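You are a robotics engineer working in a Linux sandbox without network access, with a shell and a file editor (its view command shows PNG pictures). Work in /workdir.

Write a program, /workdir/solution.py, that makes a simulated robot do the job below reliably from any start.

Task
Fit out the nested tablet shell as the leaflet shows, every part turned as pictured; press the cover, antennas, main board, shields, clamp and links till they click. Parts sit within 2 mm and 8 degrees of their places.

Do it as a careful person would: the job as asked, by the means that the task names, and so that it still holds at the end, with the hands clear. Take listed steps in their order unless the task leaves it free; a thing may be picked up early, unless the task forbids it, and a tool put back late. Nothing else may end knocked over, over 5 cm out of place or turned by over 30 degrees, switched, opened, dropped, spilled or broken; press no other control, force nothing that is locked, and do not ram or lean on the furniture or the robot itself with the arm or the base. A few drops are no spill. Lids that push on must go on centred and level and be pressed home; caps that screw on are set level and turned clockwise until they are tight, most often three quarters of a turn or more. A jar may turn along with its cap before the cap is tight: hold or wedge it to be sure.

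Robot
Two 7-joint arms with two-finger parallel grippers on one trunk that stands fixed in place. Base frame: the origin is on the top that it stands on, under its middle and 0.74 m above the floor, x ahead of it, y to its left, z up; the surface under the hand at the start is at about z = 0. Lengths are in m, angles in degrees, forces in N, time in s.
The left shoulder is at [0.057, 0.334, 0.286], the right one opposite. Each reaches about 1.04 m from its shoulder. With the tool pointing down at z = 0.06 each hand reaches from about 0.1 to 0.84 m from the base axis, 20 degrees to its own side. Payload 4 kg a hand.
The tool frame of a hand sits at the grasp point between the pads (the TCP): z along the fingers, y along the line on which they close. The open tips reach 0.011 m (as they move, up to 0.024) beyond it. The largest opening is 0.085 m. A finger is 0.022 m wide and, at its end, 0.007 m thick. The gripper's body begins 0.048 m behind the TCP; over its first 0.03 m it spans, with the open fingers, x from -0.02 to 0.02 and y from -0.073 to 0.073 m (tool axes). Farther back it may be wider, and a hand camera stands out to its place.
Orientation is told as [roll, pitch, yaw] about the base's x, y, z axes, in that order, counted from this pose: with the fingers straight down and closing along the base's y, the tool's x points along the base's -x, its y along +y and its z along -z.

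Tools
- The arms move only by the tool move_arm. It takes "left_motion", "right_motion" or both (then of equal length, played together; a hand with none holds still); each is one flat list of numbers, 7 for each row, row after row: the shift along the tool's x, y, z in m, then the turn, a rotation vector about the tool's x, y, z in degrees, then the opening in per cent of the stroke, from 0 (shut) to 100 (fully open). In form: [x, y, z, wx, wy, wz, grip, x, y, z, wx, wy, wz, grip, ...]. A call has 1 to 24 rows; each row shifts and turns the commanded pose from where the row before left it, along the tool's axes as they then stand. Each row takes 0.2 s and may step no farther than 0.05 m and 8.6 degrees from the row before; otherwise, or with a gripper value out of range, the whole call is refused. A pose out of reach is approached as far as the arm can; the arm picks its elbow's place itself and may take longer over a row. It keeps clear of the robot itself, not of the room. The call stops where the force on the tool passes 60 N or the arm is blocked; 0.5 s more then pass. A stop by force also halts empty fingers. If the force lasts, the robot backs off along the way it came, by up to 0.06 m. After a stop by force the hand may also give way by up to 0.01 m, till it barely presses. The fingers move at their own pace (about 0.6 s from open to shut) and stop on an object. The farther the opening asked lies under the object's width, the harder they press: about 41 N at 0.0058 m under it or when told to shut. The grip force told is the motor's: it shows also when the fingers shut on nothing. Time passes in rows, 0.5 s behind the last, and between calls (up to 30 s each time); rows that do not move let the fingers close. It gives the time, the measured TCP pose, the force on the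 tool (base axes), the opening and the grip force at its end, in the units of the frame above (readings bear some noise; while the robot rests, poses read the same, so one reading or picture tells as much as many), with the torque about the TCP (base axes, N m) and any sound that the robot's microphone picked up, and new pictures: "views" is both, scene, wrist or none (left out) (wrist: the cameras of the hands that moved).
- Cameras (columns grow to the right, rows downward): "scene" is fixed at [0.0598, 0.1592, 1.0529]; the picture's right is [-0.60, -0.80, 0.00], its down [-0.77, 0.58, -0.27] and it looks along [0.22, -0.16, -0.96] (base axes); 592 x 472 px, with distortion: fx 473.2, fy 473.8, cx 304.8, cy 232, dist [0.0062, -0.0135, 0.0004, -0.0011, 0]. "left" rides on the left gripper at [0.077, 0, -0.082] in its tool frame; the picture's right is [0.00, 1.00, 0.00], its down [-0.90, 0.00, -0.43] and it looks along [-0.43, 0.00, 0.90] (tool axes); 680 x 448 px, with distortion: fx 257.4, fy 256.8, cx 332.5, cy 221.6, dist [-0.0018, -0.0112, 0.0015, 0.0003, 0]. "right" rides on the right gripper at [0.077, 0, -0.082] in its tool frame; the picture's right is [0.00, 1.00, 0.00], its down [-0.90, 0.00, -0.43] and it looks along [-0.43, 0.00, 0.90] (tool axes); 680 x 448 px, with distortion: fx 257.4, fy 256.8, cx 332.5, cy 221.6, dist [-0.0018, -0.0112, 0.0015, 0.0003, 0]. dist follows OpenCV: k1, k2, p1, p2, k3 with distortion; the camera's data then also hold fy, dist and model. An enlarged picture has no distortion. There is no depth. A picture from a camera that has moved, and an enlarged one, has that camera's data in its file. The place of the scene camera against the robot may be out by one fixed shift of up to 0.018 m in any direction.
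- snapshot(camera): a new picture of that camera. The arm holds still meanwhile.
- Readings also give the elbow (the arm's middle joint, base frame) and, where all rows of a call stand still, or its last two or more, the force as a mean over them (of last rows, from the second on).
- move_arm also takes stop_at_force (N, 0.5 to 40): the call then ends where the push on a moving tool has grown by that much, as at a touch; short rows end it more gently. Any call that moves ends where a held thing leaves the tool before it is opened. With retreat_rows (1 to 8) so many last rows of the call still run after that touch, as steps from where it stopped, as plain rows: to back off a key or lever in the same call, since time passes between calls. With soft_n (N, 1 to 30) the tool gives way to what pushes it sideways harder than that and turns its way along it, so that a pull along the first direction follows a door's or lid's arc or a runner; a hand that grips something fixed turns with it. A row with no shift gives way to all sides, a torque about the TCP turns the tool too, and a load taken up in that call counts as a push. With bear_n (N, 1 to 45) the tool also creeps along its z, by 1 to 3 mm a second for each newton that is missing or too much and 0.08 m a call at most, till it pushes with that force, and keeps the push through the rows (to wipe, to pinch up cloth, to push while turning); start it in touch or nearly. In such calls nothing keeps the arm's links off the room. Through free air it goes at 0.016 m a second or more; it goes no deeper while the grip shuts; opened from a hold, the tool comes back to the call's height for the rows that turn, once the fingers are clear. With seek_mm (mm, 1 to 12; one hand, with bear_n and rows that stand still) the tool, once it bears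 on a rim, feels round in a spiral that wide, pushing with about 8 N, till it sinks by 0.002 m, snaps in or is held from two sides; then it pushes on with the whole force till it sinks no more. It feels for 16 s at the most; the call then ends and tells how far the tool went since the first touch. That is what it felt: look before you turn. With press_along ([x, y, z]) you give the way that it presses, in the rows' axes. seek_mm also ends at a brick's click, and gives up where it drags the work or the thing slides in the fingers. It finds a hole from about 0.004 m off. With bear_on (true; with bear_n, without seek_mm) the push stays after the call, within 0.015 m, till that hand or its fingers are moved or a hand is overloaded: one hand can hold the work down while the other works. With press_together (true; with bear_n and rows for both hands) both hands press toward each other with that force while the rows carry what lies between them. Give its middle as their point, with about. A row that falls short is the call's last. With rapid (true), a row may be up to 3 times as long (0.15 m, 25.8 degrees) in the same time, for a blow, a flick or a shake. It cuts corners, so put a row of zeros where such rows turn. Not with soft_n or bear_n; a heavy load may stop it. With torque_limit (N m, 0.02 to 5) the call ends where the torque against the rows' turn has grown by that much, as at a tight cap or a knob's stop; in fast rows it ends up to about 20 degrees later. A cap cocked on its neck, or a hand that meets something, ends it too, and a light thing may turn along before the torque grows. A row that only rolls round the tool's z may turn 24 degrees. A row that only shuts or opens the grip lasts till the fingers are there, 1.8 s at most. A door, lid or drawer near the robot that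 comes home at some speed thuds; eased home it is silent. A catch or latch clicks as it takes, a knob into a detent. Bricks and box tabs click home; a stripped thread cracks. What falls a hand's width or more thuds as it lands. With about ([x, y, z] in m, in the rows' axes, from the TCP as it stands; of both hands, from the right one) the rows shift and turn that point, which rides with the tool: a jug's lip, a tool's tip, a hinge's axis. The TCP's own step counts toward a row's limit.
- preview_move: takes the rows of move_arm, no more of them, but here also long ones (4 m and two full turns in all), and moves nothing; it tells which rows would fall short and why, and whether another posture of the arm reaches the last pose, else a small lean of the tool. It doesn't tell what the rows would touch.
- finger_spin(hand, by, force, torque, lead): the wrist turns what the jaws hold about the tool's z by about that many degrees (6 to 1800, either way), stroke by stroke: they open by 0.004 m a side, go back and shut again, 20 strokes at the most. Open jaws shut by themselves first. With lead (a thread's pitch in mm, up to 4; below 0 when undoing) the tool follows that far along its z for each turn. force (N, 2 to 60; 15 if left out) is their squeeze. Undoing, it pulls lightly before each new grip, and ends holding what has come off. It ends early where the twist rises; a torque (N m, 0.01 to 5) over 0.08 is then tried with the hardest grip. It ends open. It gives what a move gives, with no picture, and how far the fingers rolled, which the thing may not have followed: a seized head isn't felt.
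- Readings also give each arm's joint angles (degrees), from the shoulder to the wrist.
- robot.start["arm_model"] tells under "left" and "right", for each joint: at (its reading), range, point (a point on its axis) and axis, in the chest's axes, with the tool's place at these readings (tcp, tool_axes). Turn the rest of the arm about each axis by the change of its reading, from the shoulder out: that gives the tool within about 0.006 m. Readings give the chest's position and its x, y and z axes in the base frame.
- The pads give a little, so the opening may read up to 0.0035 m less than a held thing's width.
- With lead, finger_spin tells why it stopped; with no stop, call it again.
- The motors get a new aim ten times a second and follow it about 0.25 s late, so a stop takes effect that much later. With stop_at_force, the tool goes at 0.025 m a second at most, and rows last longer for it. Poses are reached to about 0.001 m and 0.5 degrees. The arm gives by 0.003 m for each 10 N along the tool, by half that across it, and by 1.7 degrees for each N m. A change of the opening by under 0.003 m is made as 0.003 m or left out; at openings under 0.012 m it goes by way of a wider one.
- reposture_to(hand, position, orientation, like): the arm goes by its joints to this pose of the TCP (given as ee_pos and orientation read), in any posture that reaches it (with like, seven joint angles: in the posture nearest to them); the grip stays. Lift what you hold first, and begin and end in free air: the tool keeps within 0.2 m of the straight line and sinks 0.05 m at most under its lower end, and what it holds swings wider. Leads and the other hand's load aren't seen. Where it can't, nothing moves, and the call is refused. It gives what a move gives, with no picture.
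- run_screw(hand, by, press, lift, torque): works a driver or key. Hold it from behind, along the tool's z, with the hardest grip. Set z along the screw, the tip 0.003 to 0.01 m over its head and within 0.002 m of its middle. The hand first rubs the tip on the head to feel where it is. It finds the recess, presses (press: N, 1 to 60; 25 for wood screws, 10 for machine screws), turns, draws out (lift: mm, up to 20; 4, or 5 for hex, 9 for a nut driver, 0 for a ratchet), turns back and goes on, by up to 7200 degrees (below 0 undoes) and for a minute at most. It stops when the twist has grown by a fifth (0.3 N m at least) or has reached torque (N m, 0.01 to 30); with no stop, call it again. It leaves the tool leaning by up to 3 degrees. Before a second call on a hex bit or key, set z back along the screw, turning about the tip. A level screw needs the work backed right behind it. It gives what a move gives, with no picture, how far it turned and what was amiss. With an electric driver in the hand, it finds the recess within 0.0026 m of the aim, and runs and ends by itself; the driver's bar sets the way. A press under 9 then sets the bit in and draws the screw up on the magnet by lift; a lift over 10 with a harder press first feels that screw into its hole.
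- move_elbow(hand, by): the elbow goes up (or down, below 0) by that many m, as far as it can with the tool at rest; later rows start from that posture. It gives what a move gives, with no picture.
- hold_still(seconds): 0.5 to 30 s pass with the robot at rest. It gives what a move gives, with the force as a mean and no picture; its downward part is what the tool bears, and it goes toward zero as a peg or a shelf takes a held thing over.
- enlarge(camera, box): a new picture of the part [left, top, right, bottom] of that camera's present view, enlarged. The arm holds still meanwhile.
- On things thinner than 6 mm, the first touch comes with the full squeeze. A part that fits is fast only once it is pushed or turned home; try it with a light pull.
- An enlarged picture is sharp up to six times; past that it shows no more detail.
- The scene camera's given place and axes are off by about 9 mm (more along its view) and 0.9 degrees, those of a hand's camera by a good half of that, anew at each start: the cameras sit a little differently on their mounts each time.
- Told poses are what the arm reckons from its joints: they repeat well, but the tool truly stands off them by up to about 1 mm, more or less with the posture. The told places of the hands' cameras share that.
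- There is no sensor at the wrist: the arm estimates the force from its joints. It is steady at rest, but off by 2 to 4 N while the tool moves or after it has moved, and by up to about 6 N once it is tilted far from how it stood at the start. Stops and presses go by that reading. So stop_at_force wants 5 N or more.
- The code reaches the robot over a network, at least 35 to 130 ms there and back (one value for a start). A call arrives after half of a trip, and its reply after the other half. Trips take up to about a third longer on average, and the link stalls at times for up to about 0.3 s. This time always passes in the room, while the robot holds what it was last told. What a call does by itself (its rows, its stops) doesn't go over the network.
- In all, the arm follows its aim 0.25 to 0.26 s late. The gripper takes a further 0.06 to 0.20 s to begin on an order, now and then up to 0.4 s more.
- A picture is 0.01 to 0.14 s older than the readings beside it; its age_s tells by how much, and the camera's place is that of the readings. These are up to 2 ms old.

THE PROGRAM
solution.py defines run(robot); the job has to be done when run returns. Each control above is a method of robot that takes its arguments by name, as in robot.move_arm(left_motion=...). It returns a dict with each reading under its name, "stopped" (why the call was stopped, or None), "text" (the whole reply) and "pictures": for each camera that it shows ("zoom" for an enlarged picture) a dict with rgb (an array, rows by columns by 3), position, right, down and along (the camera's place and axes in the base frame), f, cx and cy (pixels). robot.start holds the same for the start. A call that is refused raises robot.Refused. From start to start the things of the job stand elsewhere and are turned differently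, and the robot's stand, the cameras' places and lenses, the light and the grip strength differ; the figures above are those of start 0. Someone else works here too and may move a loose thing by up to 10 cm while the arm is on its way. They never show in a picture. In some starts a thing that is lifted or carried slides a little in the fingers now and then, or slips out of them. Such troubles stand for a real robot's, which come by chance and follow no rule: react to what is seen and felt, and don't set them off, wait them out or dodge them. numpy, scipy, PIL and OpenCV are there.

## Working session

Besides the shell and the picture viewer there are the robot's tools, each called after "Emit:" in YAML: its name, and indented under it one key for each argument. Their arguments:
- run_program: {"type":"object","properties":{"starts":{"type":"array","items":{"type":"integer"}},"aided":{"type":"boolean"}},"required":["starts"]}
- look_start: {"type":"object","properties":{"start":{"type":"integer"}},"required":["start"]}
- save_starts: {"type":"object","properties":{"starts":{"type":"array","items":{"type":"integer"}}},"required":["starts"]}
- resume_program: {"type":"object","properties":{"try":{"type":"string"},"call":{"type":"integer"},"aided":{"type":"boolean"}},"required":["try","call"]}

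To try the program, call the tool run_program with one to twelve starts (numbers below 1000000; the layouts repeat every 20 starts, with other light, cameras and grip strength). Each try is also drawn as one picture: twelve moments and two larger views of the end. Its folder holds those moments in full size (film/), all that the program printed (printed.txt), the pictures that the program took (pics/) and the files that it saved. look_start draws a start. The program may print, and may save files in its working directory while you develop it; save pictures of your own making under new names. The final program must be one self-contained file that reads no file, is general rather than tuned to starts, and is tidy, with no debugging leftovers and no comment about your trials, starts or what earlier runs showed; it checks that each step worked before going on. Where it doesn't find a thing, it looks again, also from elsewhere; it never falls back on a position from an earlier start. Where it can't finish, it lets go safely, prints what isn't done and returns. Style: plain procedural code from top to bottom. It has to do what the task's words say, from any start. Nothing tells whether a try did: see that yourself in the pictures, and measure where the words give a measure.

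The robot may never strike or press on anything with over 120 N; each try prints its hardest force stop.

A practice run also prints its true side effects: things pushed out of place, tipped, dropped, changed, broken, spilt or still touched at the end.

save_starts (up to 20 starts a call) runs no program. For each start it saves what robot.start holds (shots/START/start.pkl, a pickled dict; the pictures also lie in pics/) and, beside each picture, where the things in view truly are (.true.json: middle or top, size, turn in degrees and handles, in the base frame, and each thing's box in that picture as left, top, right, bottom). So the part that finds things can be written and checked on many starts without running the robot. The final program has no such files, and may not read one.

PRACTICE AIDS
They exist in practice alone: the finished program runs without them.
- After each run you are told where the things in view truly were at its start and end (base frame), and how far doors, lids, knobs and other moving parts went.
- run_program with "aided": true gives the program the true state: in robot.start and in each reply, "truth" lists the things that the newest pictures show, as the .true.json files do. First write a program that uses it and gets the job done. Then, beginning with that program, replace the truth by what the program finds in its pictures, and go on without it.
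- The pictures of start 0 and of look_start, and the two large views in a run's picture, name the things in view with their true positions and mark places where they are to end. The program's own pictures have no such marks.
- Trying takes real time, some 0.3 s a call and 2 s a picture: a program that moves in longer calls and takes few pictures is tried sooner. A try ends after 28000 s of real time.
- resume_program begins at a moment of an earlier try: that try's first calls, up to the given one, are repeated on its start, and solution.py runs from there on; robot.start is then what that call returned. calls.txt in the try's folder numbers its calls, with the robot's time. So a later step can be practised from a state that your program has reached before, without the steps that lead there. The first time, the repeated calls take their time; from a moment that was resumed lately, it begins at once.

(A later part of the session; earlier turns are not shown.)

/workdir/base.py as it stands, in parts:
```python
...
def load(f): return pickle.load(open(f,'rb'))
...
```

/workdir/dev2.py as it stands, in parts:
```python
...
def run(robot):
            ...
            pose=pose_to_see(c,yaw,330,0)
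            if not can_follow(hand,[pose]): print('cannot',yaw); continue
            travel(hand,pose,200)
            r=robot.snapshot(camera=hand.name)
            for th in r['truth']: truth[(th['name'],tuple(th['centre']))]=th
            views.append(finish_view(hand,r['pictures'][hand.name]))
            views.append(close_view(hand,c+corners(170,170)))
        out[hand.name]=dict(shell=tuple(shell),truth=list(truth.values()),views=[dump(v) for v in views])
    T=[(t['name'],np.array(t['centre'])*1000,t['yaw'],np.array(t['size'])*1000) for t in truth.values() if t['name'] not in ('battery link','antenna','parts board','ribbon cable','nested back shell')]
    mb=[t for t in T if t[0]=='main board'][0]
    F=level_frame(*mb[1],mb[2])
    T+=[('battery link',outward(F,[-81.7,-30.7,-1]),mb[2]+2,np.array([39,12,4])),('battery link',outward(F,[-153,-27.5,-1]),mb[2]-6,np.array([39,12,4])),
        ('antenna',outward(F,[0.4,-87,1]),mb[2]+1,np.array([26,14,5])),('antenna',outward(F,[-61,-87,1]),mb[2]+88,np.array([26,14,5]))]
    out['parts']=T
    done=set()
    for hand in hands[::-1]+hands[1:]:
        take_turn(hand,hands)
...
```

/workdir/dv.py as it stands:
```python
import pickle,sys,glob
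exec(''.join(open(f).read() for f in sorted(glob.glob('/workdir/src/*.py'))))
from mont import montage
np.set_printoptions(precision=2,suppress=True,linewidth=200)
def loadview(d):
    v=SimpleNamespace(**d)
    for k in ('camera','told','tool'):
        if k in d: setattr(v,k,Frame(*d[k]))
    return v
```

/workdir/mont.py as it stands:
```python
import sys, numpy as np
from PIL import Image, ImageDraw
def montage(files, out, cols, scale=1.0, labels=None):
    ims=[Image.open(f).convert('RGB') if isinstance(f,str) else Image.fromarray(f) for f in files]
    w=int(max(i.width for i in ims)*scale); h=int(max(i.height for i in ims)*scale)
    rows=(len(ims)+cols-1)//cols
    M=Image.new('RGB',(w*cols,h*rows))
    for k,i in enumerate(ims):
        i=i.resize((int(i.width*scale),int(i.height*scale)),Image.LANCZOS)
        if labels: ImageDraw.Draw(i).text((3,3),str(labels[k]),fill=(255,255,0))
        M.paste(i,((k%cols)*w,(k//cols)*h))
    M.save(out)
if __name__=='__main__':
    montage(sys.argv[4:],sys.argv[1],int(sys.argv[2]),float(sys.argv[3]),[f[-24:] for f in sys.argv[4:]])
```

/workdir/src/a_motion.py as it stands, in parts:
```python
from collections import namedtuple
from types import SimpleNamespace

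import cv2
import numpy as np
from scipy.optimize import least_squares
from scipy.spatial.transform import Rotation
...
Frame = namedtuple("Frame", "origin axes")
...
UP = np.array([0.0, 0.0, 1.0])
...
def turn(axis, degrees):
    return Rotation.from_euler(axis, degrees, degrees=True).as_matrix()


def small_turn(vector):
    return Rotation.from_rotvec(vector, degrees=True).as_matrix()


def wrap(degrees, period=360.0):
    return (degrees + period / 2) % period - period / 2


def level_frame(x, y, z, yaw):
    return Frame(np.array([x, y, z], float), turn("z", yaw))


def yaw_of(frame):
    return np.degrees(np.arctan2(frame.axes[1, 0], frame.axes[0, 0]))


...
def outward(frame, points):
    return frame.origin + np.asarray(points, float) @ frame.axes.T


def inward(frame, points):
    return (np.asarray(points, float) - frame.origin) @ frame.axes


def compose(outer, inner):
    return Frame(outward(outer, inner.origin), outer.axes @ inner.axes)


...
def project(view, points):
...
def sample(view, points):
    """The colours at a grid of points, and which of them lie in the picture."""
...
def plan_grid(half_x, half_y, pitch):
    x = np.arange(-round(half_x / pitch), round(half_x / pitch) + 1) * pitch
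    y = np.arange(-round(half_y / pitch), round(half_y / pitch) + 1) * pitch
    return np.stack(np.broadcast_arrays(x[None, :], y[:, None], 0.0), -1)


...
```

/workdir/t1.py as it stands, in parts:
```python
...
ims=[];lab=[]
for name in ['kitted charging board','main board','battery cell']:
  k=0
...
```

View /workdir/v/a.png

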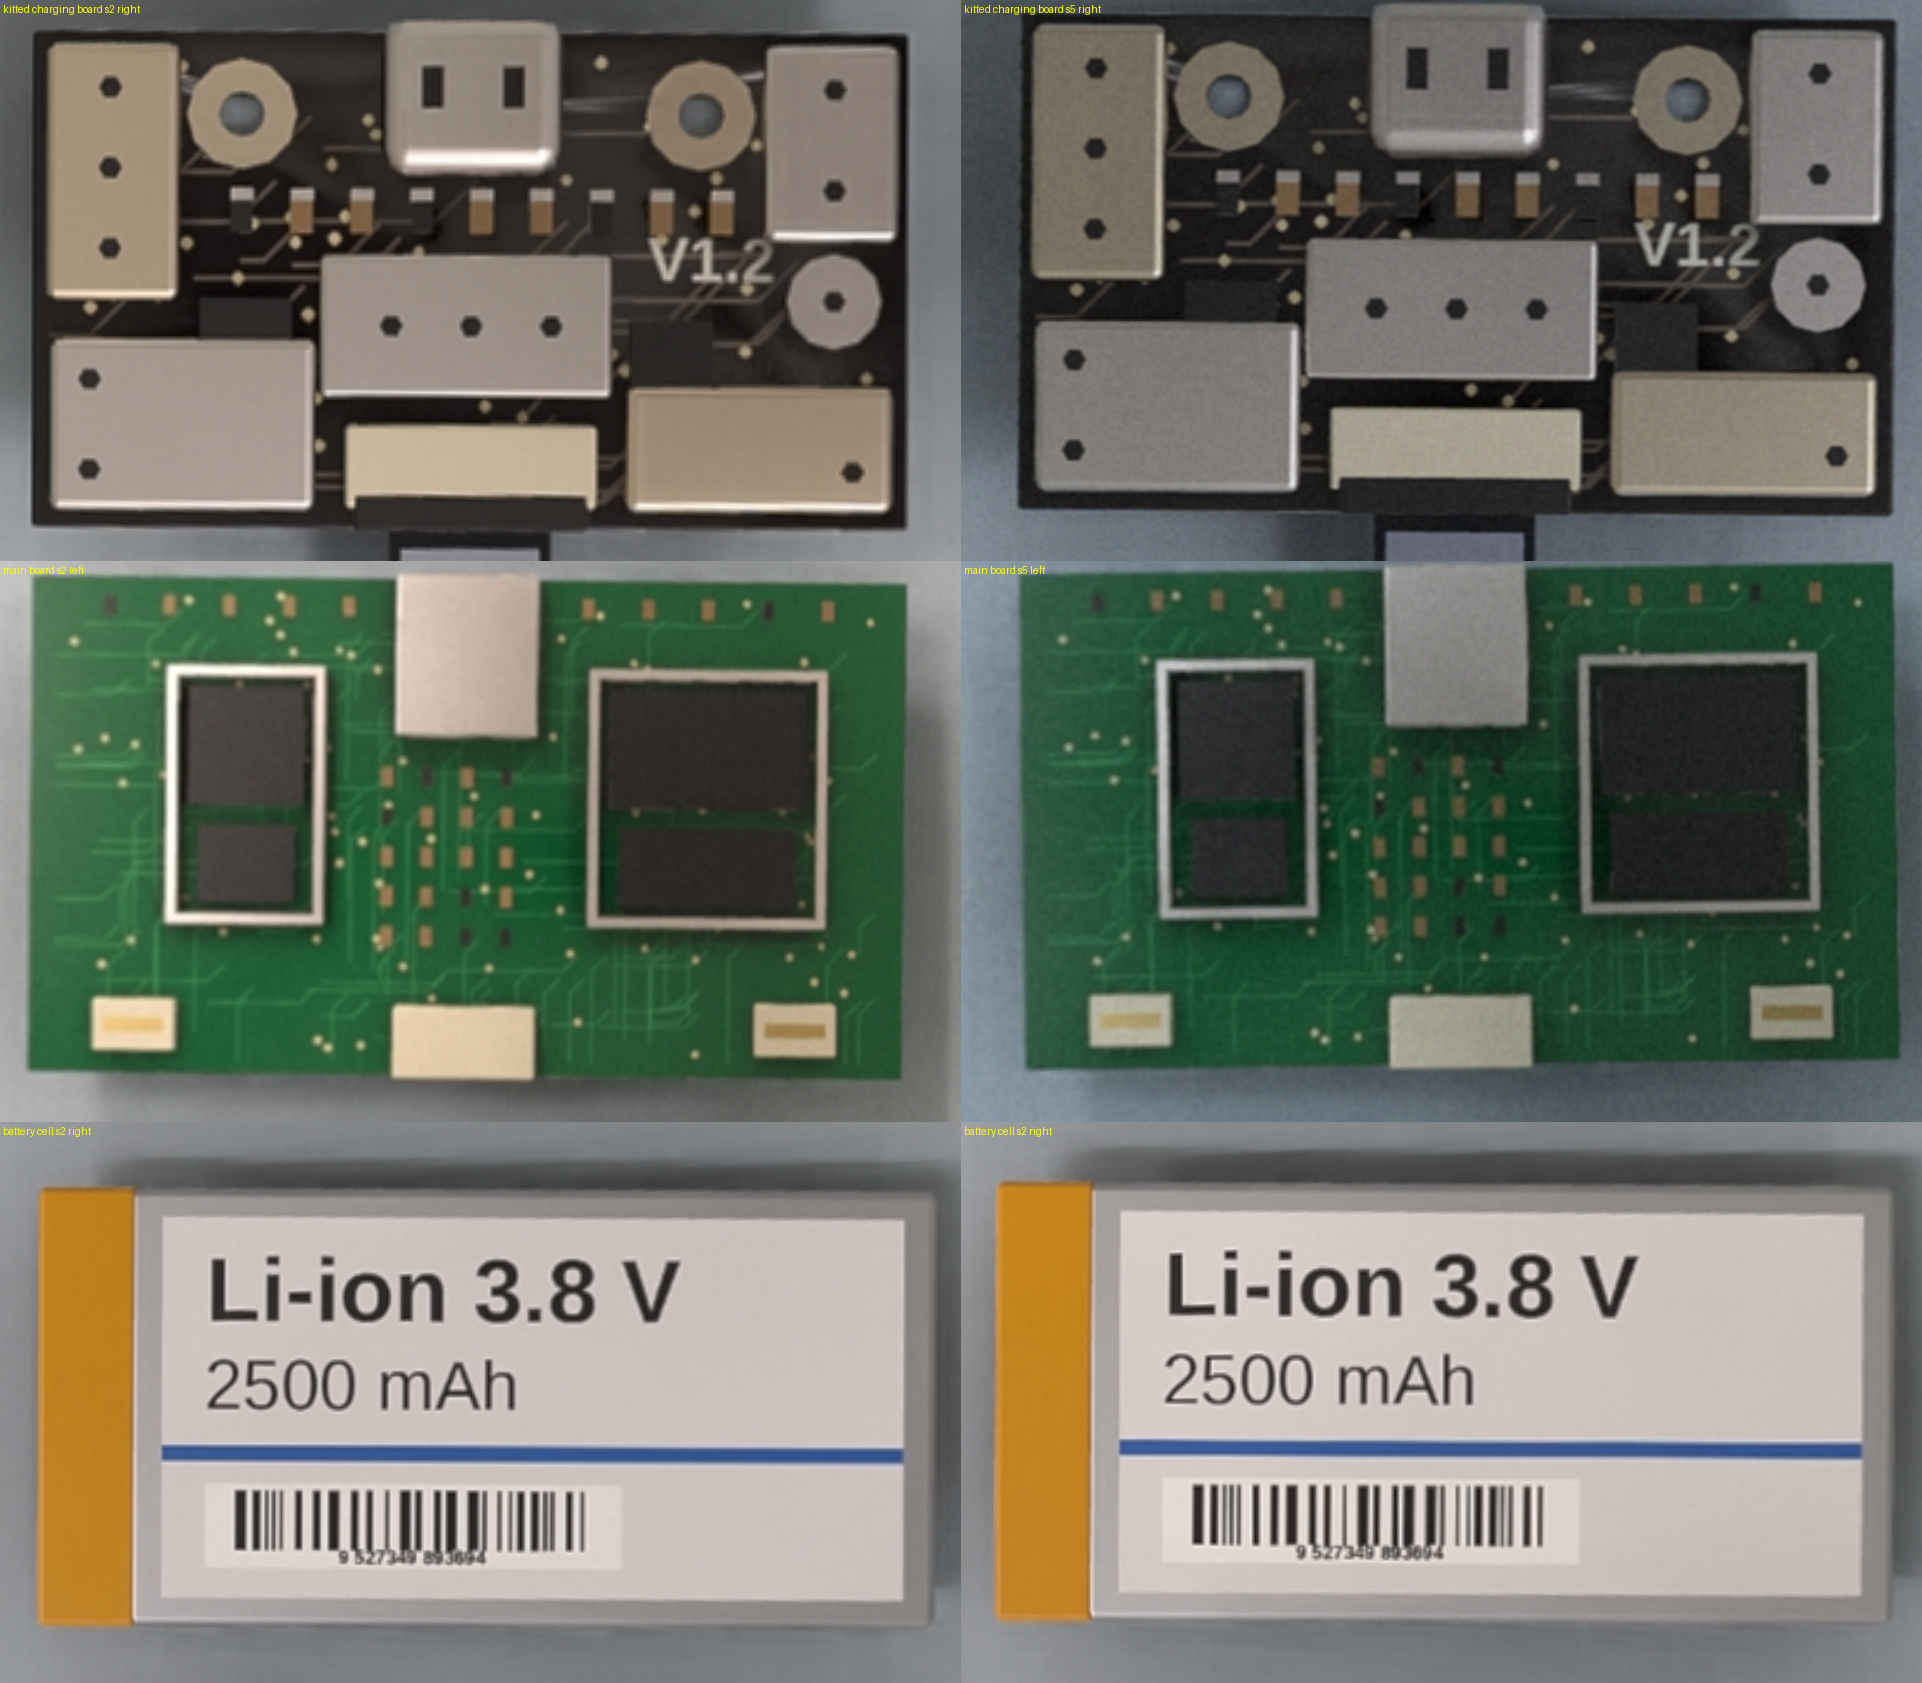

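View /workdir/v/b.png

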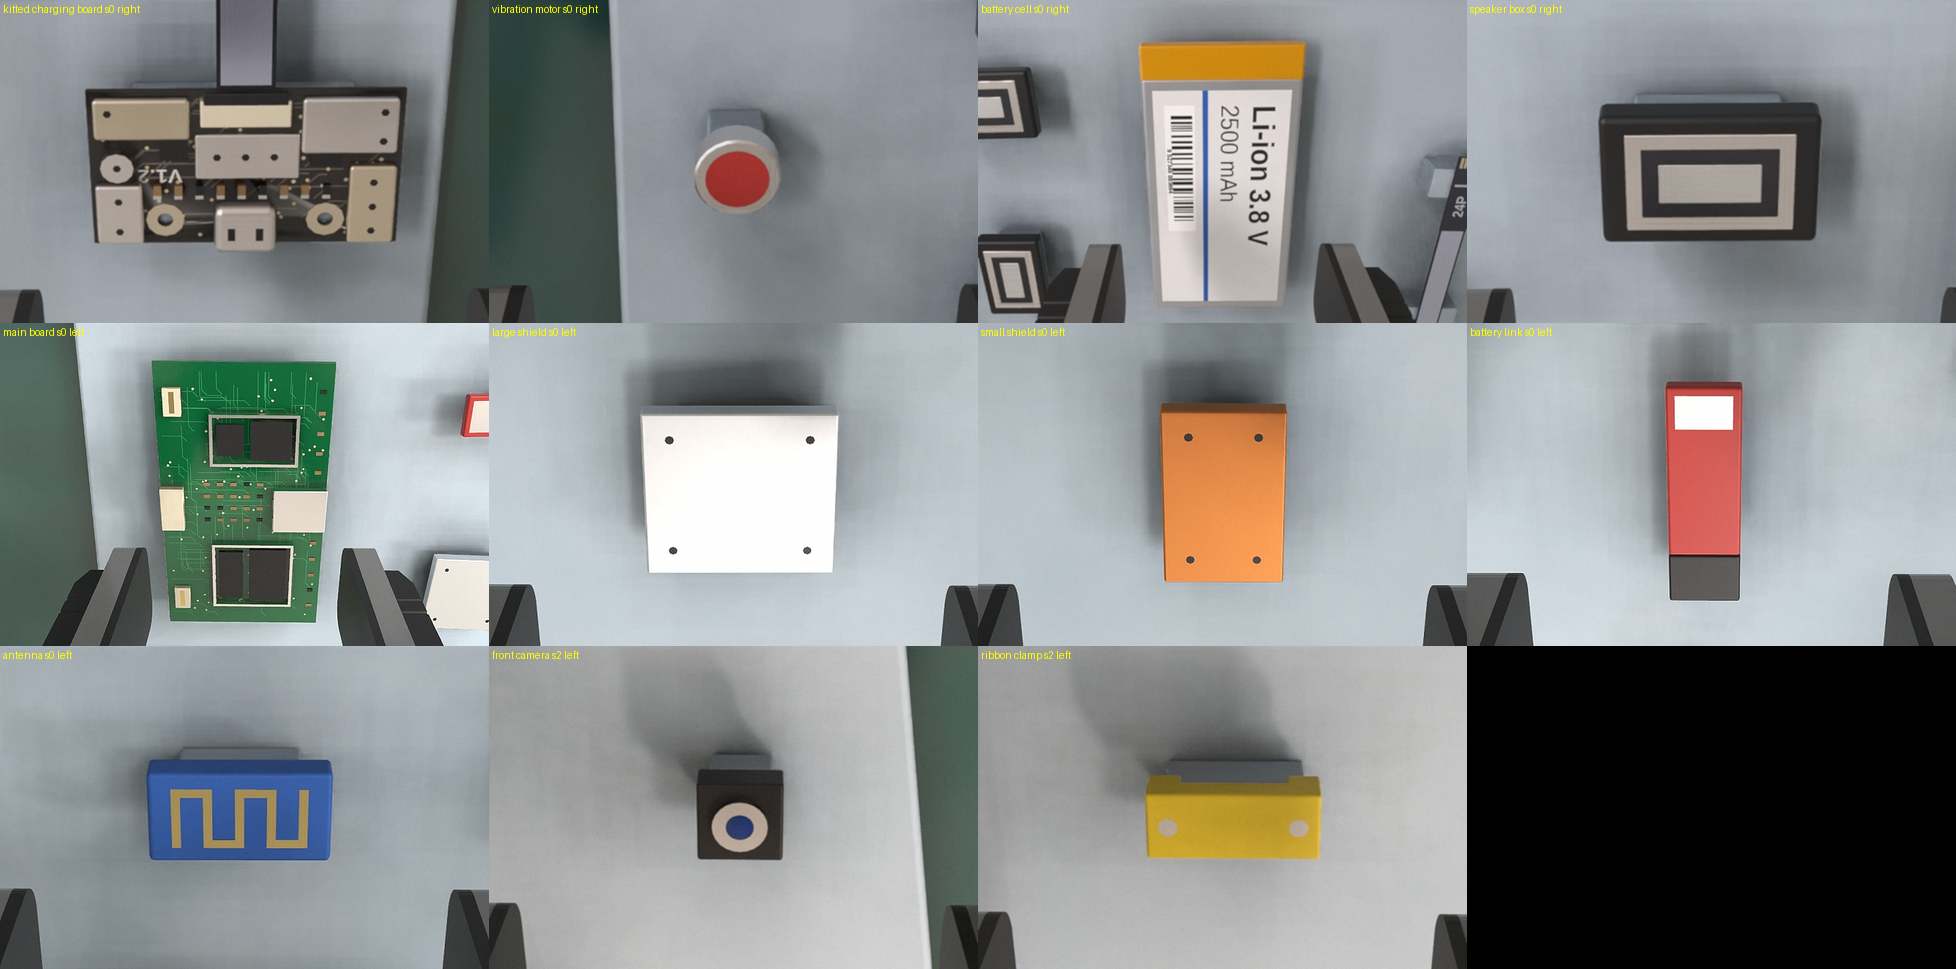

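```bash
cd /workdir && cat > src/c_parts.py <<'EOF'

# ---------------------------------------------------------------- what the parts look like

# A mark is a block or disc of one colour, in the axes that its part has when fitted, with z = 0 at the part's foot.
Mark = namedtuple("Mark", "x y half_x half_y bottom top colour round")
# The first mark of a kind is its body. 'period' is the least turn after which it looks the same.
Kind = namedtuple("Kind", "name size period marks")

MAT, TABLE, SHELL_GREY = (150, 160, 172), (60, 90, 80), (62, 62, 70)
BLACK, STEEL, WHITE, CREAM = (48, 47, 46), (180, 175, 172), (215, 210, 208), (215, 205, 180)
GOLD, ORANGE, RED = (175, 150, 85), (195, 105, 50), (180, 52, 50)


def block(x, y, length, width, bottom, top, colour):
    return Mark(x, y, length / 2, width / 2, bottom, top, colour, False)


def patch(x, y, length, width, height, colour):
    return block(x, y, length, width, height, height, colour)


def disc(x, y, diameter, bottom, top, colour):
    return Mark(x, y, diameter / 2, diameter / 2, bottom, top, colour, True)


def shield(name, width, colour):
    holes = [disc(x, y * (width / 2 - 4), 1.2, 3, 3, BLACK) for x in (-10, 10) for y in (-1, 1)]
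    return Kind(name, (28, width, 3), 180, [block(0, 0, 28, width, 0, 3, colour)] + holes)


CHARGING_BOARD = Kind("charging board", (25, 44, 3), 360, [
    block(0, 0, 25, 44, 0, 1, (40, 38, 36)), block(5.5, 17.9, 12.6, 6.4, 1, 2.6, (175, 162, 135)),
    block(-7.2, 14.4, 8.4, 13, 1, 2.6, STEEL), block(-2.3, 0.2, 7, 14.4, 1, 2.6, STEEL),
    block(-8.5, -14.5, 6.2, 13, 1, 2.6, (175, 162, 135)), block(6.8, -18, 9.8, 6.4, 1, 2.6, STEEL),
    block(9.1, 0, 7.6, 8.6, 1, 3, STEEL), block(-9.1, 0, 3.6, 12.5, 1, 2.4, CREAM),
    disc(8.3, 11.5, 5.5, 1, 1, (160, 148, 125)), disc(8.3, -11.5, 5.5, 1, 1, (160, 148, 125)),
    disc(-1.1, -18.1, 4.6, 1, 2, STEEL)])
COVER = Kind("port cover", (12, 30, 5), 180, [
    block(0, 0, 12, 30, 0, 5, (215, 205, 192)), disc(0, 12, 2.6, 5, 5, STEEL), disc(0, -12, 2.6, 5, 5, STEEL)])
SPEAKER = Kind("speaker", (20, 30, 6), 180, [
    block(0, 0, 20, 30, 0, 5.5, BLACK), block(0, 0, 15, 23, 5.5, 6, STEEL), patch(0, 0, 10.6, 18.4, 6, (58, 60, 68)),
    patch(0, 0, 6, 14, 6, STEEL)])
MOTOR = Kind("motor", (12, 12, 5), 0, [disc(0, 0, 12, 0, 5, STEEL), disc(0, 0, 8.8, 5, 5, RED)])
JACK = Kind("headphone jack", (14, 12, 6), 360, [
    block(0, 0, 14, 12, 0, 6, (70, 155, 80)), patch(0, 2.45, 5.2, 7.1, 6, BLACK),
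    *[patch(x, -4.3, 2.6, 2.8, 6, GOLD) for x in (-4.6, 0, 4.6)]])
KEYS = Kind("volume keys", (24, 12, 6), 360, [
    block(0, -1.7, 24, 8.6, 0, 6, ORANGE), *[block(x, 4.3, 10.8, 3.4, 1, 5, STEEL) for x in (-5.9, 5.9)]])
FRONT_CAMERA = Kind("front camera", (12, 12, 6), 90, [
    block(0, 0, 12, 12, 0, 4.5, BLACK), disc(0, 0, 7.8, 6, 6, STEEL), disc(0, 0, 3.9, 6, 6, (35, 65, 150))])
REAR_CAMERA = Kind("rear camera", (14, 14, 6), 90, [
    block(0, 0, 14, 14, 0, 5.5, (200, 155, 50)), patch(0, 0, 8, 8, 6, (225, 200, 125))])
ANTENNA = Kind("antenna", (26, 14, 5), 180, [
    block(0, 0, 26, 14, 0, 5, (62, 100, 175)), *[patch(x, 0, 1.3, 9.3, 5, GOLD) for x in (-9, -4.5, 0, 4.5, 9)],
    *[patch(x, y, 4.5, 1.3, 5, GOLD) for x, y in ((-6.75, 4), (-2.25, -4), (2.25, 4), (6.75, -4))]])
MAIN_BOARD = Kind("main board", (50, 88, 4), 360, [
    block(0, 0, 50, 88, 0, 1.2, (35, 100, 55)), block(-17, 0, 16, 14, 1.2, 3, STEEL),
    block(21.5, 0, 7, 14, 1.2, 3, CREAM), block(20, 33, 5.2, 8.2, 1.2, 2.5, CREAM),
    block(20, -33, 5.2, 8.2, 1.2, 2.5, CREAM), patch(-3, 24, 26, 24, 3.5, STEEL), patch(-3, 24, 24, 22, 3.5, BLACK),
    patch(-3, -22, 26, 16, 3.5, STEEL), patch(-3, -22, 24, 14, 3.5, BLACK)])
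LARGE_SHIELD = shield("large shield", 26, (205, 202, 198))
SMALL_SHIELD = shield("small shield", 18, (200, 112, 55))
CLAMP = Kind("ribbon clamp", (10, 24, 6), 180, [
    block(0, 0, 10, 24, 0, 6, (210, 180, 45)), disc(0, 9, 2.6, 6, 6, STEEL), disc(0, -9, 2.6, 6, 6, STEEL)])
CELL = Kind("battery cell", (90, 44, 4), 360, [
    block(0, 0, 90, 44, 0, 4, (170, 168, 168)), block(-40.25, 0, 9.5, 44, 0, 4, (205, 140, 35)),
    patch(4.6, 0, 74, 38, 4, WHITE), patch(4.6, -4.7, 74, 1.5, 4, (55, 90, 160))])
LINK = Kind("battery link", (39, 12, 4), 360, [
    block(0, 0, 39, 12, 2, 4, RED), block(-15, 0, 9, 12, 0, 4, BLACK), patch(15.3, 0, 5.6, 9.1, 4, STEEL)])


def topmost_marks(kind, points):
    """The number of the mark that shows at each point from above, or -1 beside the part."""
    numbers = np.full(points.shape[:-1], -1)
    for number, mark in enumerate(kind.marks):
        x, y = np.abs(points[..., 0] - mark.x) / mark.half_x, np.abs(points[..., 1] - mark.y) / mark.half_y
        numbers[(np.hypot(x, y) if mark.round else np.maximum(x, y)) < 1] = number
    return numbers


def paint(kind, points, ground):
    return np.array([mark.colour for mark in kind.marks] + [ground], np.float32)[topmost_marks(kind, points)]


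def rim_of(mark, spacing):
    """Points along a mark's outline and the outward directions there."""
    if mark.round:
        angles = np.linspace(0, 2 * np.pi, max(8, int(6.3 * mark.half_x / spacing)), endpoint=False)
        normals = np.column_stack([np.cos(angles), np.sin(angles)])
        return [mark.x, mark.y] + normals * mark.half_x, normals
    points, normals, half = [], [], np.array([mark.half_x, mark.half_y])
    for normal in np.array([(1.0, 0), (-1, 0), (0, 1), (0, -1)]):
        span = half @ np.abs(normal[::-1]) - 0.5
        count = round(2 * span / spacing)
        for along in (np.arange(count) + 0.5) / max(count, 1) * 2 * span - span:
            points.append([mark.x, mark.y] + normal * half + normal[::-1] * along)
            normals.append(normal)
    return np.array(points), np.array(normals)


@cache
def edges_of(kind):
    """Where the colour changes: points at the edges' tops, outward directions, and how far the sides go down."""
    found = []
    for number, mark in enumerate(kind.marks):
        points, normals = rim_of(mark, max(0.7, max(kind.size) / 40))
        inner, outer = (points + normals * step for step in (-0.2, 0.2))
        shows = (topmost_marks(kind, inner) == number) & (topmost_marks(kind, outer) < number)
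        shows &= np.any(paint(kind, inner, MAT) != paint(kind, outer, MAT), axis=-1)
        found += [(*point, mark.top, *normal, 0, mark.top - mark.bottom)
                  for point, normal in zip(points[shows], normals[shows])]
    found = np.array(found)
    return found[:, :3], found[:, 3:6], found[:, 6]


# ---------------------------------------------------------------- finding parts in pictures

def tones(colours):
    """Brightness and two hues, such that more or less light only shifts the first."""
    red, green, blue = np.moveaxis(np.log(colours + 20), -1, 0)
    return np.stack([(red + green + blue) / 6, red - blue, green - (red + blue) / 2], -1).astype(np.float32)


def spot_parts(view, kind, middle, half, ground, count):
    """The likeliest rough frames of a part, with their scores, in a square round the middle at that level."""
    pitch = np.clip(max(kind.size) / 30, 0.8, 2.0)
    grid = middle + UP * kind.size[2] + plan_grid(half + max(kind.size), half + max(kind.size), pitch / 2)
    colours, inside = sample(view, grid[:-1, :-1])
    colours[~inside] = np.median(colours[inside], axis=0) if inside.any() else 0
    picture = tones(cv2.resize(colours, None, fx=0.5, fy=0.5, interpolation=cv2.INTER_AREA))
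    radius = np.hypot(*kind.size[:2]) / 2 + 4
    yaws = np.arange(0, kind.period or 1, 6.0)
    fits = []
    for yaw in yaws:
        points = plan_grid(radius, radius, pitch) @ turn("z", yaw)
        pattern = tones(cv2.GaussianBlur(paint(kind, points, ground), (0, 0), 0.7))
        mask = np.all(np.abs(points[..., :2]) < np.array(kind.size[:2]) / 2 + 3.5, -1).astype(np.float32)
        pattern = (pattern - pattern[mask > 0].mean(0)) * mask[..., None]
        spread = cv2.filter2D((picture ** 2).sum(-1), -1, mask) - (cv2.filter2D(picture, -1, mask) ** 2).sum(-1) / mask.sum()
        match = sum(cv2.filter2D(picture[..., n], -1, pattern[..., n]) for n in range(3))
        fits.append(2 * match / (np.maximum(spread, 0) + (pattern ** 2).sum()))
    best, which, places = np.max(fits, axis=0), np.argmax(fits, axis=0), grid[:-1:2, :-1:2] + [pitch / 4, pitch / 4, 0]
    best[np.abs(places - middle)[..., :2].max(-1) > half] = -1
    found = []
    for _ in range(count):
        at = np.unravel_index(best.argmax(), best.shape)
        found.append((best[at], level_frame(*places[at][:2], middle[2], yaws[which[at]])))
        best[np.linalg.norm(places - places[at], axis=-1) < min(kind.size[:2])] = -1
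    return found


def edge_profiles(view, kind, frame, offsets):
    """How sharply the colour changes across each edge of the part, and how each edge shifts as the part moves."""
    points, normals, depths = edges_of(kind)
    eye = inward(frame, view.camera.origin)
    side_shows = np.sum((eye - points) * normals, -1) > 0
    points = points - np.outer(depths * side_shows, UP)
    colours, inside = sample(view, outward(frame, points[:, None] + offsets[:, None] * normals[:, None]))
    step = offsets[1] - offsets[0]
    blur = max(0.12, 0.8 * np.linalg.norm(eye) / view.focal[0])
    slope = gaussian_filter1d(np.log(colours + 20), blur / step, axis=1, order=1) * 2.5 * blur / step
    rays = points - eye
    facing = normals - np.outer(np.sum(rays * normals, -1) / rays[:, 2], UP)
    seen = inside[:, len(offsets) // 2]
    return (np.linalg.norm(slope, axis=-1) * inside)[seen], np.hstack([facing, np.radians(np.cross(points, facing))])[seen]


def nudged(frame, change):
    return compose(frame, Frame(np.asarray(change[:3], float), small_turn(change[3:])))


def slide_onto_edges(view, kind, frame, shift, angle):
    """Tries all shifts and turns of the part in its own plane, up to these sizes, and gives the best."""
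    step, radius = 0.1, np.hypot(*kind.size[:2]) / 2
    count = int((1.5 * shift + np.radians(angle) * radius) / step) + 6
    strength, rates = edge_profiles(view, kind, frame, np.arange(-count, count + 1) * step)
    if not len(strength):
        return frame
    strength = maximum_filter1d(strength / (strength + 0.15), 3, axis=1)
    shifts = np.arange(-shift, shift + 0.01, 0.25)
    turns = np.linspace(-angle, angle, 2 * int(np.radians(angle) * radius / 0.3) + 3) if kind.period else [0.0]
    tries = np.stack(np.meshgrid(shifts, shifts, turns), -1).reshape(-1, 3)
    scores = sum(row[np.rint(tries @ rate[[0, 1, 5]] / step).astype(int) + count] for row, rate in zip(strength, rates))
    x, y, yaw = tries[np.argmax(scores)]
    return nudged(frame, [x, y, 0, 0, 0, yaw])


def settle_on_edges(views, kind, frame, freedom):
    """Fits the frame to the nearest edges, as far as 'freedom' lets it shift and turn; also gives the share that fit."""
    offsets = np.linspace(-1.5, 1.5, 61)
    freedom = np.array(freedom, float) * [1, 1, 1, 1, 1, kind.period > 0] + 1e-3
    total = np.zeros(6)
    for width in (0.45, 0.35, 0.25, 0.25):
        strength, rates = map(np.concatenate, zip(*[edge_profiles(view, kind, frame, offsets) for view in views]))
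        peaks = (strength >= maximum_filter1d(strength, 3, axis=1)) & (strength > 0.04)
        worth = peaks * strength / (strength + 0.15) * np.exp(-0.5 * (offsets / width) ** 2)
        misses, weights = offsets[worth.argmax(1)], worth.max(1, initial=0) / 0.3 ** 2
        change = np.linalg.solve(rates.T * weights @ rates + np.diag(freedom ** -2),
                                 rates.T @ (weights * misses) - total * freedom ** -2)
        frame, total = nudged(frame, change), total + change
    fitting = np.sum((weights > 0) & (np.abs(misses) < 0.26))
    return frame, fitting / max(len(misses), 0.6 * len(views) * len(edges_of(kind)[0]))


def colour_miss(view, kind, frame):
    """How far the colours of the marks lie from those in the picture, whatever the light; the worst one counts."""
    points = plan_grid(kind.size[0] / 2, kind.size[1] / 2, max(kind.size) / 60).reshape(1, -1, 3)
    numbers = topmost_marks(kind, points)
    points[..., 2] = np.array([mark.top for mark in kind.marks])[numbers]
    colours, inside = sample(view, outward(frame, points))
    shown = [(mark.colour, np.median(colours[inside & (numbers == number)], axis=0))
             for number, mark in enumerate(kind.marks) if np.sum(inside & (numbers == number)) > 20]
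    if not shown:
        return np.inf
    wanted, seen = tones(np.array(shown, float)).swapaxes(0, 1)
    misses = seen - wanted
    misses[:, 0] -= np.median(misses[:, 0])
    return np.linalg.norm(misses, axis=-1).mean()
EOF
python3 - <<'EOF'
import re
p='/workdir/src/a_motion.py'; s=open(p).read()
s=s.replace("from collections import namedtuple\n","from collections import namedtuple\nfrom functools import cache\n").replace("from scipy.optimize","from scipy.ndimage import gaussian_filter1d, maximum_filter1d\nfrom scipy.optimize")
open(p,'w').write(s)
p='/workdir/src/c_parts.py'; s=open(p).read()
s=s.replace("@cache\ndef edges_of","def edges_of")
open(p,'w').write(s)
p='/workdir/src/a_motion.py'; s=open(p).read()
s=s.replace("from functools import cache\n","")
open(p,'w').write(s)
EOF
cat >> dv.py <<'EOF'
KN={'kitted charging board':CHARGING_BOARD,'vibration motor':MOTOR,'headphone jack':JACK,'volume key block':KEYS,'rear camera':REAR_CAMERA,'front camera':FRONT_CAMERA,'battery cell':CELL,'speaker box':SPEAKER,'port cover':COVER,'ribbon clamp':CLAMP,'main board':MAIN_BOARD,'large shield':LARGE_SHIELD,'small shield':SMALL_SHIELD,'antenna':ANTENNA,'battery link':LINK}
def trueframe(n,c,yaw):
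    z={'large shield':11,'small shield':11,'battery link':12}.get(n,13)
    return level_frame(c[0],c[1],z,yaw+(180 if 'charging' in n else 0))
def overlay(v,kind,F,col=(255,0,255),im=None):
    im=v.image.copy() if im is None else im
    p,n,d=edges_of(kind); eye=inward(F,v.camera.origin)
    p=p-np.outer(d*(np.sum((eye-p)*n,-1)>0),UP)
    for q in project(v,outward(F,p)): cv2.circle(im,(int(round(q[0]*8)),int(round(q[1]*8))),10,col,-1,cv2.LINE_AA,3)
    return im
EOF
cat > t3.py <<'EOF'
from dv import *
import time
for s in (0,2,5):
    d=pickle.load(open(f'runs/012_start{s}/data.pkl','rb'))
    print('start',s)
    for name,kind in KN.items():
        tr=[trueframe(n,c,y) for n,c,y,_ in d['parts'] if n==name]
        h='left' if inward(Frame(*d['left']['shell']),tr[0].origin)[0]<0 else 'right'
        for v in d[h]['views'][1::2][:1]:
            v=loadview(v); t=time.time()
            mid=outward(Frame(*d[h]['shell']),[-310 if h=='left' else 310,0,-0.5])
            r=spot_parts(v,kind,mid,170,MAT,len(tr)+1)
            print(' %-15s'%kind.name,'%.1fs'%(time.time()-t),*['%.2f (%.1f,%d)'%(sc,min(np.linalg.norm((F.origin-T.origin)[:2]) for T in tr),min(abs(wrap(yaw_of(F)-yaw_of(T),kind.period or 1)) for T in tr)) for sc,F in r])
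EOF
python3 t3.py
```

```text
start 0
 charging board  2.2s 0.76 (2.7,2) 0.47 (204.8,28)
 motor           0.2s 0.89 (0.5,0) 0.60 (149.1,0)
 headphone jack  4.8s 0.81 (1.8,2) 0.30 (227.4,88)
 volume keys     5.2s 0.96 (1.9,1) 0.83 (195.7,7)
 rear camera     1.3s 0.95 (0.2,1) 0.58 (216.0,7)
 front camera    1.3s 0.67 (1.7,5) 0.29 (198.1,7)
 battery cell    1.1s 0.95 (1.3,0) 0.92 (2.9,0) 0.90 (43.8,176)
 speaker         1.5s 0.67 (1.1,2) 0.59 (0.2,1) 0.30 (167.6,1)
 port cover      1.4s 0.78 (1.3,1) 0.57 (79.9,89)
 ribbon clamp    2.6s 0.84 (1.2,3) 0.62 (76.4,81)
 main board      1.1s 0.76 (1.0,3) 0.27 (61.6,93)
 large shield    1.7s 0.65 (1.4,1) 0.39 (106.6,65)
 small shield    1.4s 0.96 (1.5,2) 0.61 (90.5,2)
 antenna         2.4s 0.86 (0.9,2) 0.85 (1.0,1) 0.32 (15.2,4)
 battery link    2.2s 0.97 (1.5,1) 0.93 (1.2,3) 0.65 (65.4,175)
start 2
 charging board  2.1s 0.79 (1.0,1) 0.44 (131.6,109)
 motor           0.2s 0.93 (1.5,0) 0.62 (150.3,0)
 headphone jack  4.6s 0.82 (2.0,1) 0.31 (236.1,91)
 volume keys     4.9s 0.96 (1.4,1) 0.84 (202.1,5)
 rear camera     1.2s 0.89 (2.2,2) 0.55 (134.0,4)
 front camera    1.2s 0.58 (2.2,0) 0.29 (71.2,18)
 battery cell    1.1s 0.93 (1.3,1) 0.91 (2.3,3) 0.87 (45.3,177)
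 speaker         1.3s 0.71 (1.5,1) 0.54 (0.5,2) 0.34 (144.1,7)
 port cover      1.4s 0.68 (0.5,4) 0.53 (86.7,86)
 ribbon clamp    2.6s 0.91 (1.1,2) 0.61 (75.2,82)
 main board      1.1s 0.69 (1.5,4) 0.27 (63.2,92)
 large shield    1.7s 0.37 (315.4,10) 0.36 (264.4,14)
 small shield    1.4s 0.64 (119.8,77) 0.64 (89.3,13)
 antenna         2.4s 0.81 (2.2,2) 0.79 (2.4,1) 0.28 (13.3,2)
 battery link    2.3s 0.96 (1.7,0) 0.94 (1.7,1) 0.65 (58.0,94)
start 5
 charging board  2.1s 0.78 (1.8,1) 0.45 (203.3,26)
 motor           0.2s 0.86 (0.5,0) 0.61 (148.5,0)
 headphone jack  4.7s 0.76 (0.3,0) 0.31 (69.9,84)
 volume keys     5.0s 0.96 (1.0,0) 0.85 (201.7,5)
 rear camera     1.3s 0.90 (4.0,2) 0.59 (219.8,8)
 front camera    1.1s 0.39 (3.3,6) 0.33 (213.0,6)
 battery cell    1.0s 0.95 (2.5,2) 0.91 (0.5,0) 0.90 (44.6,174)
 speaker         1.3s 0.59 (0.3,0) 0.50 (1.1,1) 0.29 (181.3,0)
 port cover      1.4s 0.76 (1.7,1) 0.57 (78.5,89)
 ribbon clamp    2.6s 0.89 (2.3,2) 0.60 (75.3,76)
 main board      1.1s 0.87 (4.2,2) 0.31 (52.3,172)
 large shield    1.7s 0.75 (4.1,2) 0.53 (219.2,4)
 small shield    1.5s 0.97 (3.4,1) 0.64 (86.1,13)
 antenna         2.4s 0.73 (3.8,2) 0.71 (3.7,1) 0.25 (13.1,2)
 battery link    2.2s 0.94 (4.0,0) 0.93 (4.6,1) 0.66 (57.9,88)
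```

```bash
cd /workdir && cat > t4.py <<'EOF'
from dv import *
import time
rng=np.random.default_rng(0)
ims=[];lab=[];seen=set()
for name,kind in KN.items():
  for s in (0,2,5):
    d=pickle.load(open(f'runs/012_start{s}/data.pkl','rb'))
    for i,(n,c,y,_) in enumerate(d['parts']):
        if n!=name: continue
        V=[(k,h,loadview(v)) for j,k,h,v in d['close'] if j==i]
        T=trueframe(n,c,y); o=[]; Fs=[]
        for k,h,v in V:
            t=time.time()
            G=nudged(T,[*rng.uniform(-2.5,2.5,2),0,0,0,rng.uniform(-4,4)])
            F=slide_onto_edges(v,kind,G,4.5,7); F=slide_onto_edges(v,kind,F,1,2)
            F,sup=settle_on_edges([v],kind,F,[2,2,0,0,0,3]); Fs.append(F)
            e=inward(T,F.origin)
            o.append('%s%d sup %.2f col %.2f e(%5.2f,%5.2f,%5.1f) %.2fs'%(h[0],k,sup,colour_miss(v,kind,F),e[0],e[1],wrap(yaw_of(F)-yaw_of(T),kind.period or 1e-9),time.time()-t))
            if k==1 and name not in seen: seen.add(name); ims.append(overlay(v,kind,F)); lab.append(name)
        if len(V)==2:
            F,sup=settle_on_edges([v for _,_,v in V],kind,Fs[0],[2,2,2,0,0,3]); o.append('joint sup %.2f z %.2f'%(sup,F.origin[2]-T.origin[2]))
        print('%-14s'%kind.name,s,' | '.join(o))
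montage(ims,'v/a.png',4,0.72,lab)
EOF
python3 t4.py
```

```text
charging board 0 r0 sup 0.99 col 0.06 e(-0.62, 0.81,  0.7) 0.12s | r1 sup 0.81 col 0.06 e(-0.86, 1.17,  0.7) 0.10s | joint sup 0.87 z -0.50
charging board 2 r0 sup 1.00 col 0.08 e( 0.03, 0.49, -0.1) 0.10s | r1 sup 0.88 col 0.08 e( 0.16, 0.04, -0.2) 0.10s | joint sup 0.82 z -0.15
charging board 5 r0 sup 1.00 col 0.05 e( 0.84,-0.74, -0.3) 0.09s | r1 sup 0.86 col 0.05 e( 0.43,-1.01, -0.4) 0.10s | joint sup 0.92 z -0.69
motor          0 r0 sup 0.99 col 0.09 e(-0.20, 0.51,  0.0) 0.02s | r1 sup 0.83 col 0.09 e(-0.03, 1.28, -0.0) 0.01s | joint sup 0.68 z -0.07
motor          2 
motor          5 
headphone jack 0 r0 sup 0.94 col 0.08 e(-1.47, 0.81,  0.6) 0.03s
headphone jack 2 
headphone jack 5 
volume keys    0 r0 sup 0.98 col 0.03 e( 1.05,-0.51,  0.6) 0.03s
volume keys    2 r0 sup 1.00 col 0.07 e(-0.10,-0.95, -0.3) 0.03s
volume keys    5 
rear camera    0 l0 sup 1.00 col 0.08 e(-0.57,-1.80,  0.0) 0.03s
rear camera    2 l0 sup 1.00 col 0.03 e(-1.52,-0.78, -0.6) 0.03s
rear camera    5 
front camera   0 r0 sup 1.00 col 0.09 e( 0.17,-0.33,  0.5) 0.03s
front camera   2 l0 sup 1.00 col 0.14 e(-0.95,-1.17, -0.6) 0.03s | l1 sup 1.00 col 0.23 e(-1.05,-0.44, -0.6) 0.02s | joint sup 0.81 z 0.16
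front camera   5 
battery cell   0 r0 sup 0.86 col 0.04 e( 0.13, 1.28,  0.6) 0.09s | r1 sup 0.87 col 0.13 e( 0.10, 1.25,  0.5) 0.09s | joint sup 0.87 z 0.04
battery cell   0 r0 sup 0.79 col 0.04 e(-0.48, 1.34,  0.5) 0.09s | r1 sup 0.91 col 0.12 e(-0.67, 1.80,  0.6) 0.10s | joint sup 0.59 z -0.21
battery cell   2 r0 sup 0.82 col 0.04 e( 0.59,-0.57, -0.3) 0.10s | r1 sup 0.87 col 0.17 e( 0.84,-0.54, -0.3) 0.10s | joint sup 0.85 z -0.14
battery cell   2 r0 sup 0.80 col 0.05 e( 0.27,-0.01, -0.3) 0.09s | r1 sup 0.89 col 0.16 e( 0.49,-0.37, -0.3) 0.09s | joint sup 0.70 z -0.14
battery cell   5 r0 sup 0.80 col 0.09 e( 0.79,-0.84, -0.4) 0.09s | r1 sup 0.90 col 0.13 e( 0.73,-1.04, -0.5) 0.08s | joint sup 0.81 z -0.48
battery cell   5 r0 sup 0.82 col 0.04 e( 0.52,-0.77, -0.4) 0.08s
speaker        0 r0 sup 0.92 col 0.07 e(-0.92, 0.42,  0.7) 0.07s | r1 sup 0.74 col 0.06 e(-0.68, 0.82,  0.5) 0.07s | joint sup 0.76 z 0.35
speaker        0 r0 sup 0.92 col 0.07 e( 1.19,-0.54,  0.6) 0.07s | r1 sup 0.89 col 0.07 e( 1.17, 0.62,  0.6) 0.07s | joint sup 0.89 z -1.04
speaker        2 r0 sup 1.00 col 0.09 e( 0.61,-0.27, -0.2) 0.07s
speaker        2 
speaker        5 r0 sup 1.00 col 0.05 e( 0.85,-0.58, -0.4) 0.08s
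speaker        5 r0 sup 0.92 col 0.05 e(-0.31,-0.54, -0.4) 0.07s
port cover     0 r0 sup 0.95 col 0.05 e(-0.23, 1.56,  0.5) 0.03s
port cover     2 
port cover     5 
ribbon clamp   0 
ribbon clamp   2 l0 sup 1.00 col 0.13 e(-0.65,-1.12, -0.6) 0.02s | l1 sup 0.86 col 0.12 e(-1.12,-0.46, -0.7) 0.02s | joint sup 0.72 z 0.86
ribbon clamp   5 l0 sup 1.00 col 0.11 e(-2.86,-0.05,  0.6) 0.02s
main board     0 l0 sup 0.99 col 0.06 e( 0.57,-0.84,  0.0) 0.11s | l1 sup 0.89 col 0.09 e( 0.07,-0.80, -0.0) 0.11s | joint sup 0.81 z -0.07
main board     2 l0 sup 0.84 col 0.13 e(-1.43,-1.41, -0.6) 0.10s | l1 sup 0.84 col 0.15 e(-1.22,-0.99, -0.7) 0.11s | joint sup 0.73 z -0.40
main board     5 l0 sup 0.89 col 0.07 e(-2.50, 1.72,  0.7) 0.13s | l1 sup 0.88 col 0.09 e(-3.38, 1.21,  0.8) 0.13s | joint sup 0.75 z -0.46
large shield   0 l0 sup 0.99 col 0.02 e(-1.19,-0.79,  0.1) 0.05s | l1 sup 1.00 col 0.03 e(-1.95,-0.53,  0.0) 0.05s | joint sup 0.77 z 0.30
large shield   2 l0 sup 0.99 col 0.09 e(-0.66, 0.84, -0.6) 0.04s | l1 sup 0.99 col 0.09 e( 0.01, 1.05, -0.6) 0.04s | joint sup 0.80 z 0.31
large shield   5 l0 sup 0.99 col 0.05 e( 0.82, 2.90,  0.7) 0.04s | l1 sup 0.99 col 0.07 e( 0.26, 3.00,  0.8) 0.05s | joint sup 0.93 z 0.10
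small shield   0 l0 sup 1.00 col 0.08 e(-0.14,-1.23,  0.2) 0.04s | l1 sup 1.00 col 0.11 e(-0.38,-1.64,  0.1) 0.04s | joint sup 0.89 z 0.28
small shield   2 l0 sup 1.00 col 0.02 e(-0.66,-1.90, -0.6) 0.04s | l1 sup 1.00 col 0.02 e(-0.60,-1.23, -0.6) 0.04s | joint sup 0.72 z -0.18
small shield   5 l0 sup 1.00 col 0.19 e(-3.87, 0.48,  0.7) 0.04s | l1 sup 1.00 col 0.19 e(-3.35,-0.14,  0.7) 0.04s | joint sup 0.88 z -0.99
antenna        0 l0 sup 1.00 col 0.09 e(-0.06,-1.56,  0.0) 0.07s | l1 sup 1.00 col 0.06 e( 0.68,-0.88,  0.1) 0.07s | joint sup 0.67 z 1.07
antenna        0 l0 sup 1.00 col 0.10 e(-0.19, 0.19, -2.0) 0.07s
antenna        2 l0 sup 1.00 col 0.09 e(-1.15,-1.93, -0.6) 0.07s | l1 sup 0.93 col 0.09 e(-1.32,-1.25, -0.7) 0.07s | joint sup 0.83 z 0.33
antenna        2 l0 sup 1.00 col 0.07 e(-1.49, 1.70, -2.7) 0.07s | l1 sup 0.91 col 0.08 e(-0.99, 2.08, -2.7) 0.07s | joint sup 0.81 z 0.64
antenna        5 l0 sup 1.00 col 0.20 e(-0.83, 1.72,  0.7) 0.07s
antenna        5 
battery link   0 l0 sup 1.00 col 0.06 e( 0.46,-0.23,  0.1) 0.03s | l1 sup 0.92 col 0.15 e( 0.44,-0.35,  0.1) 0.03s | joint sup 0.96 z -0.13
battery link   0 l0 sup 1.00 col 0.05 e(-0.16,-0.70, -0.9) 0.03s | l1 sup 0.92 col 0.13 e(-0.10,-1.20, -0.9) 0.04s | joint sup 0.80 z -0.24
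battery link   2 l0 sup 0.92 col 0.12 e(-1.22,-0.82, -0.6) 0.04s | l1 sup 0.93 col 0.13 e(-1.39,-0.22, -0.6) 0.03s | joint sup 0.73 z 0.27
battery link   2 l0 sup 0.96 col 0.11 e(-1.71,-1.84, -1.6) 0.03s | l1 sup 0.96 col 0.11 e(-1.81,-1.21, -1.6) 0.04s | joint sup 0.73 z 0.11
battery link   5 l0 sup 0.92 col 0.09 e(-3.39, 1.29,  0.8) 0.03s | l1 sup 0.99 col 0.14 e(-2.82, 1.03,  0.7) 0.03s | joint sup 0.94 z -0.96
battery link   5 l0 sup 0.95 col 0.10 e(-4.26,-0.89, -0.3) 0.03s | l1 sup 0.99 col 0.14 e(-3.69,-1.02, -0.3) 0.03s | joint sup 0.96 z -0.93
```

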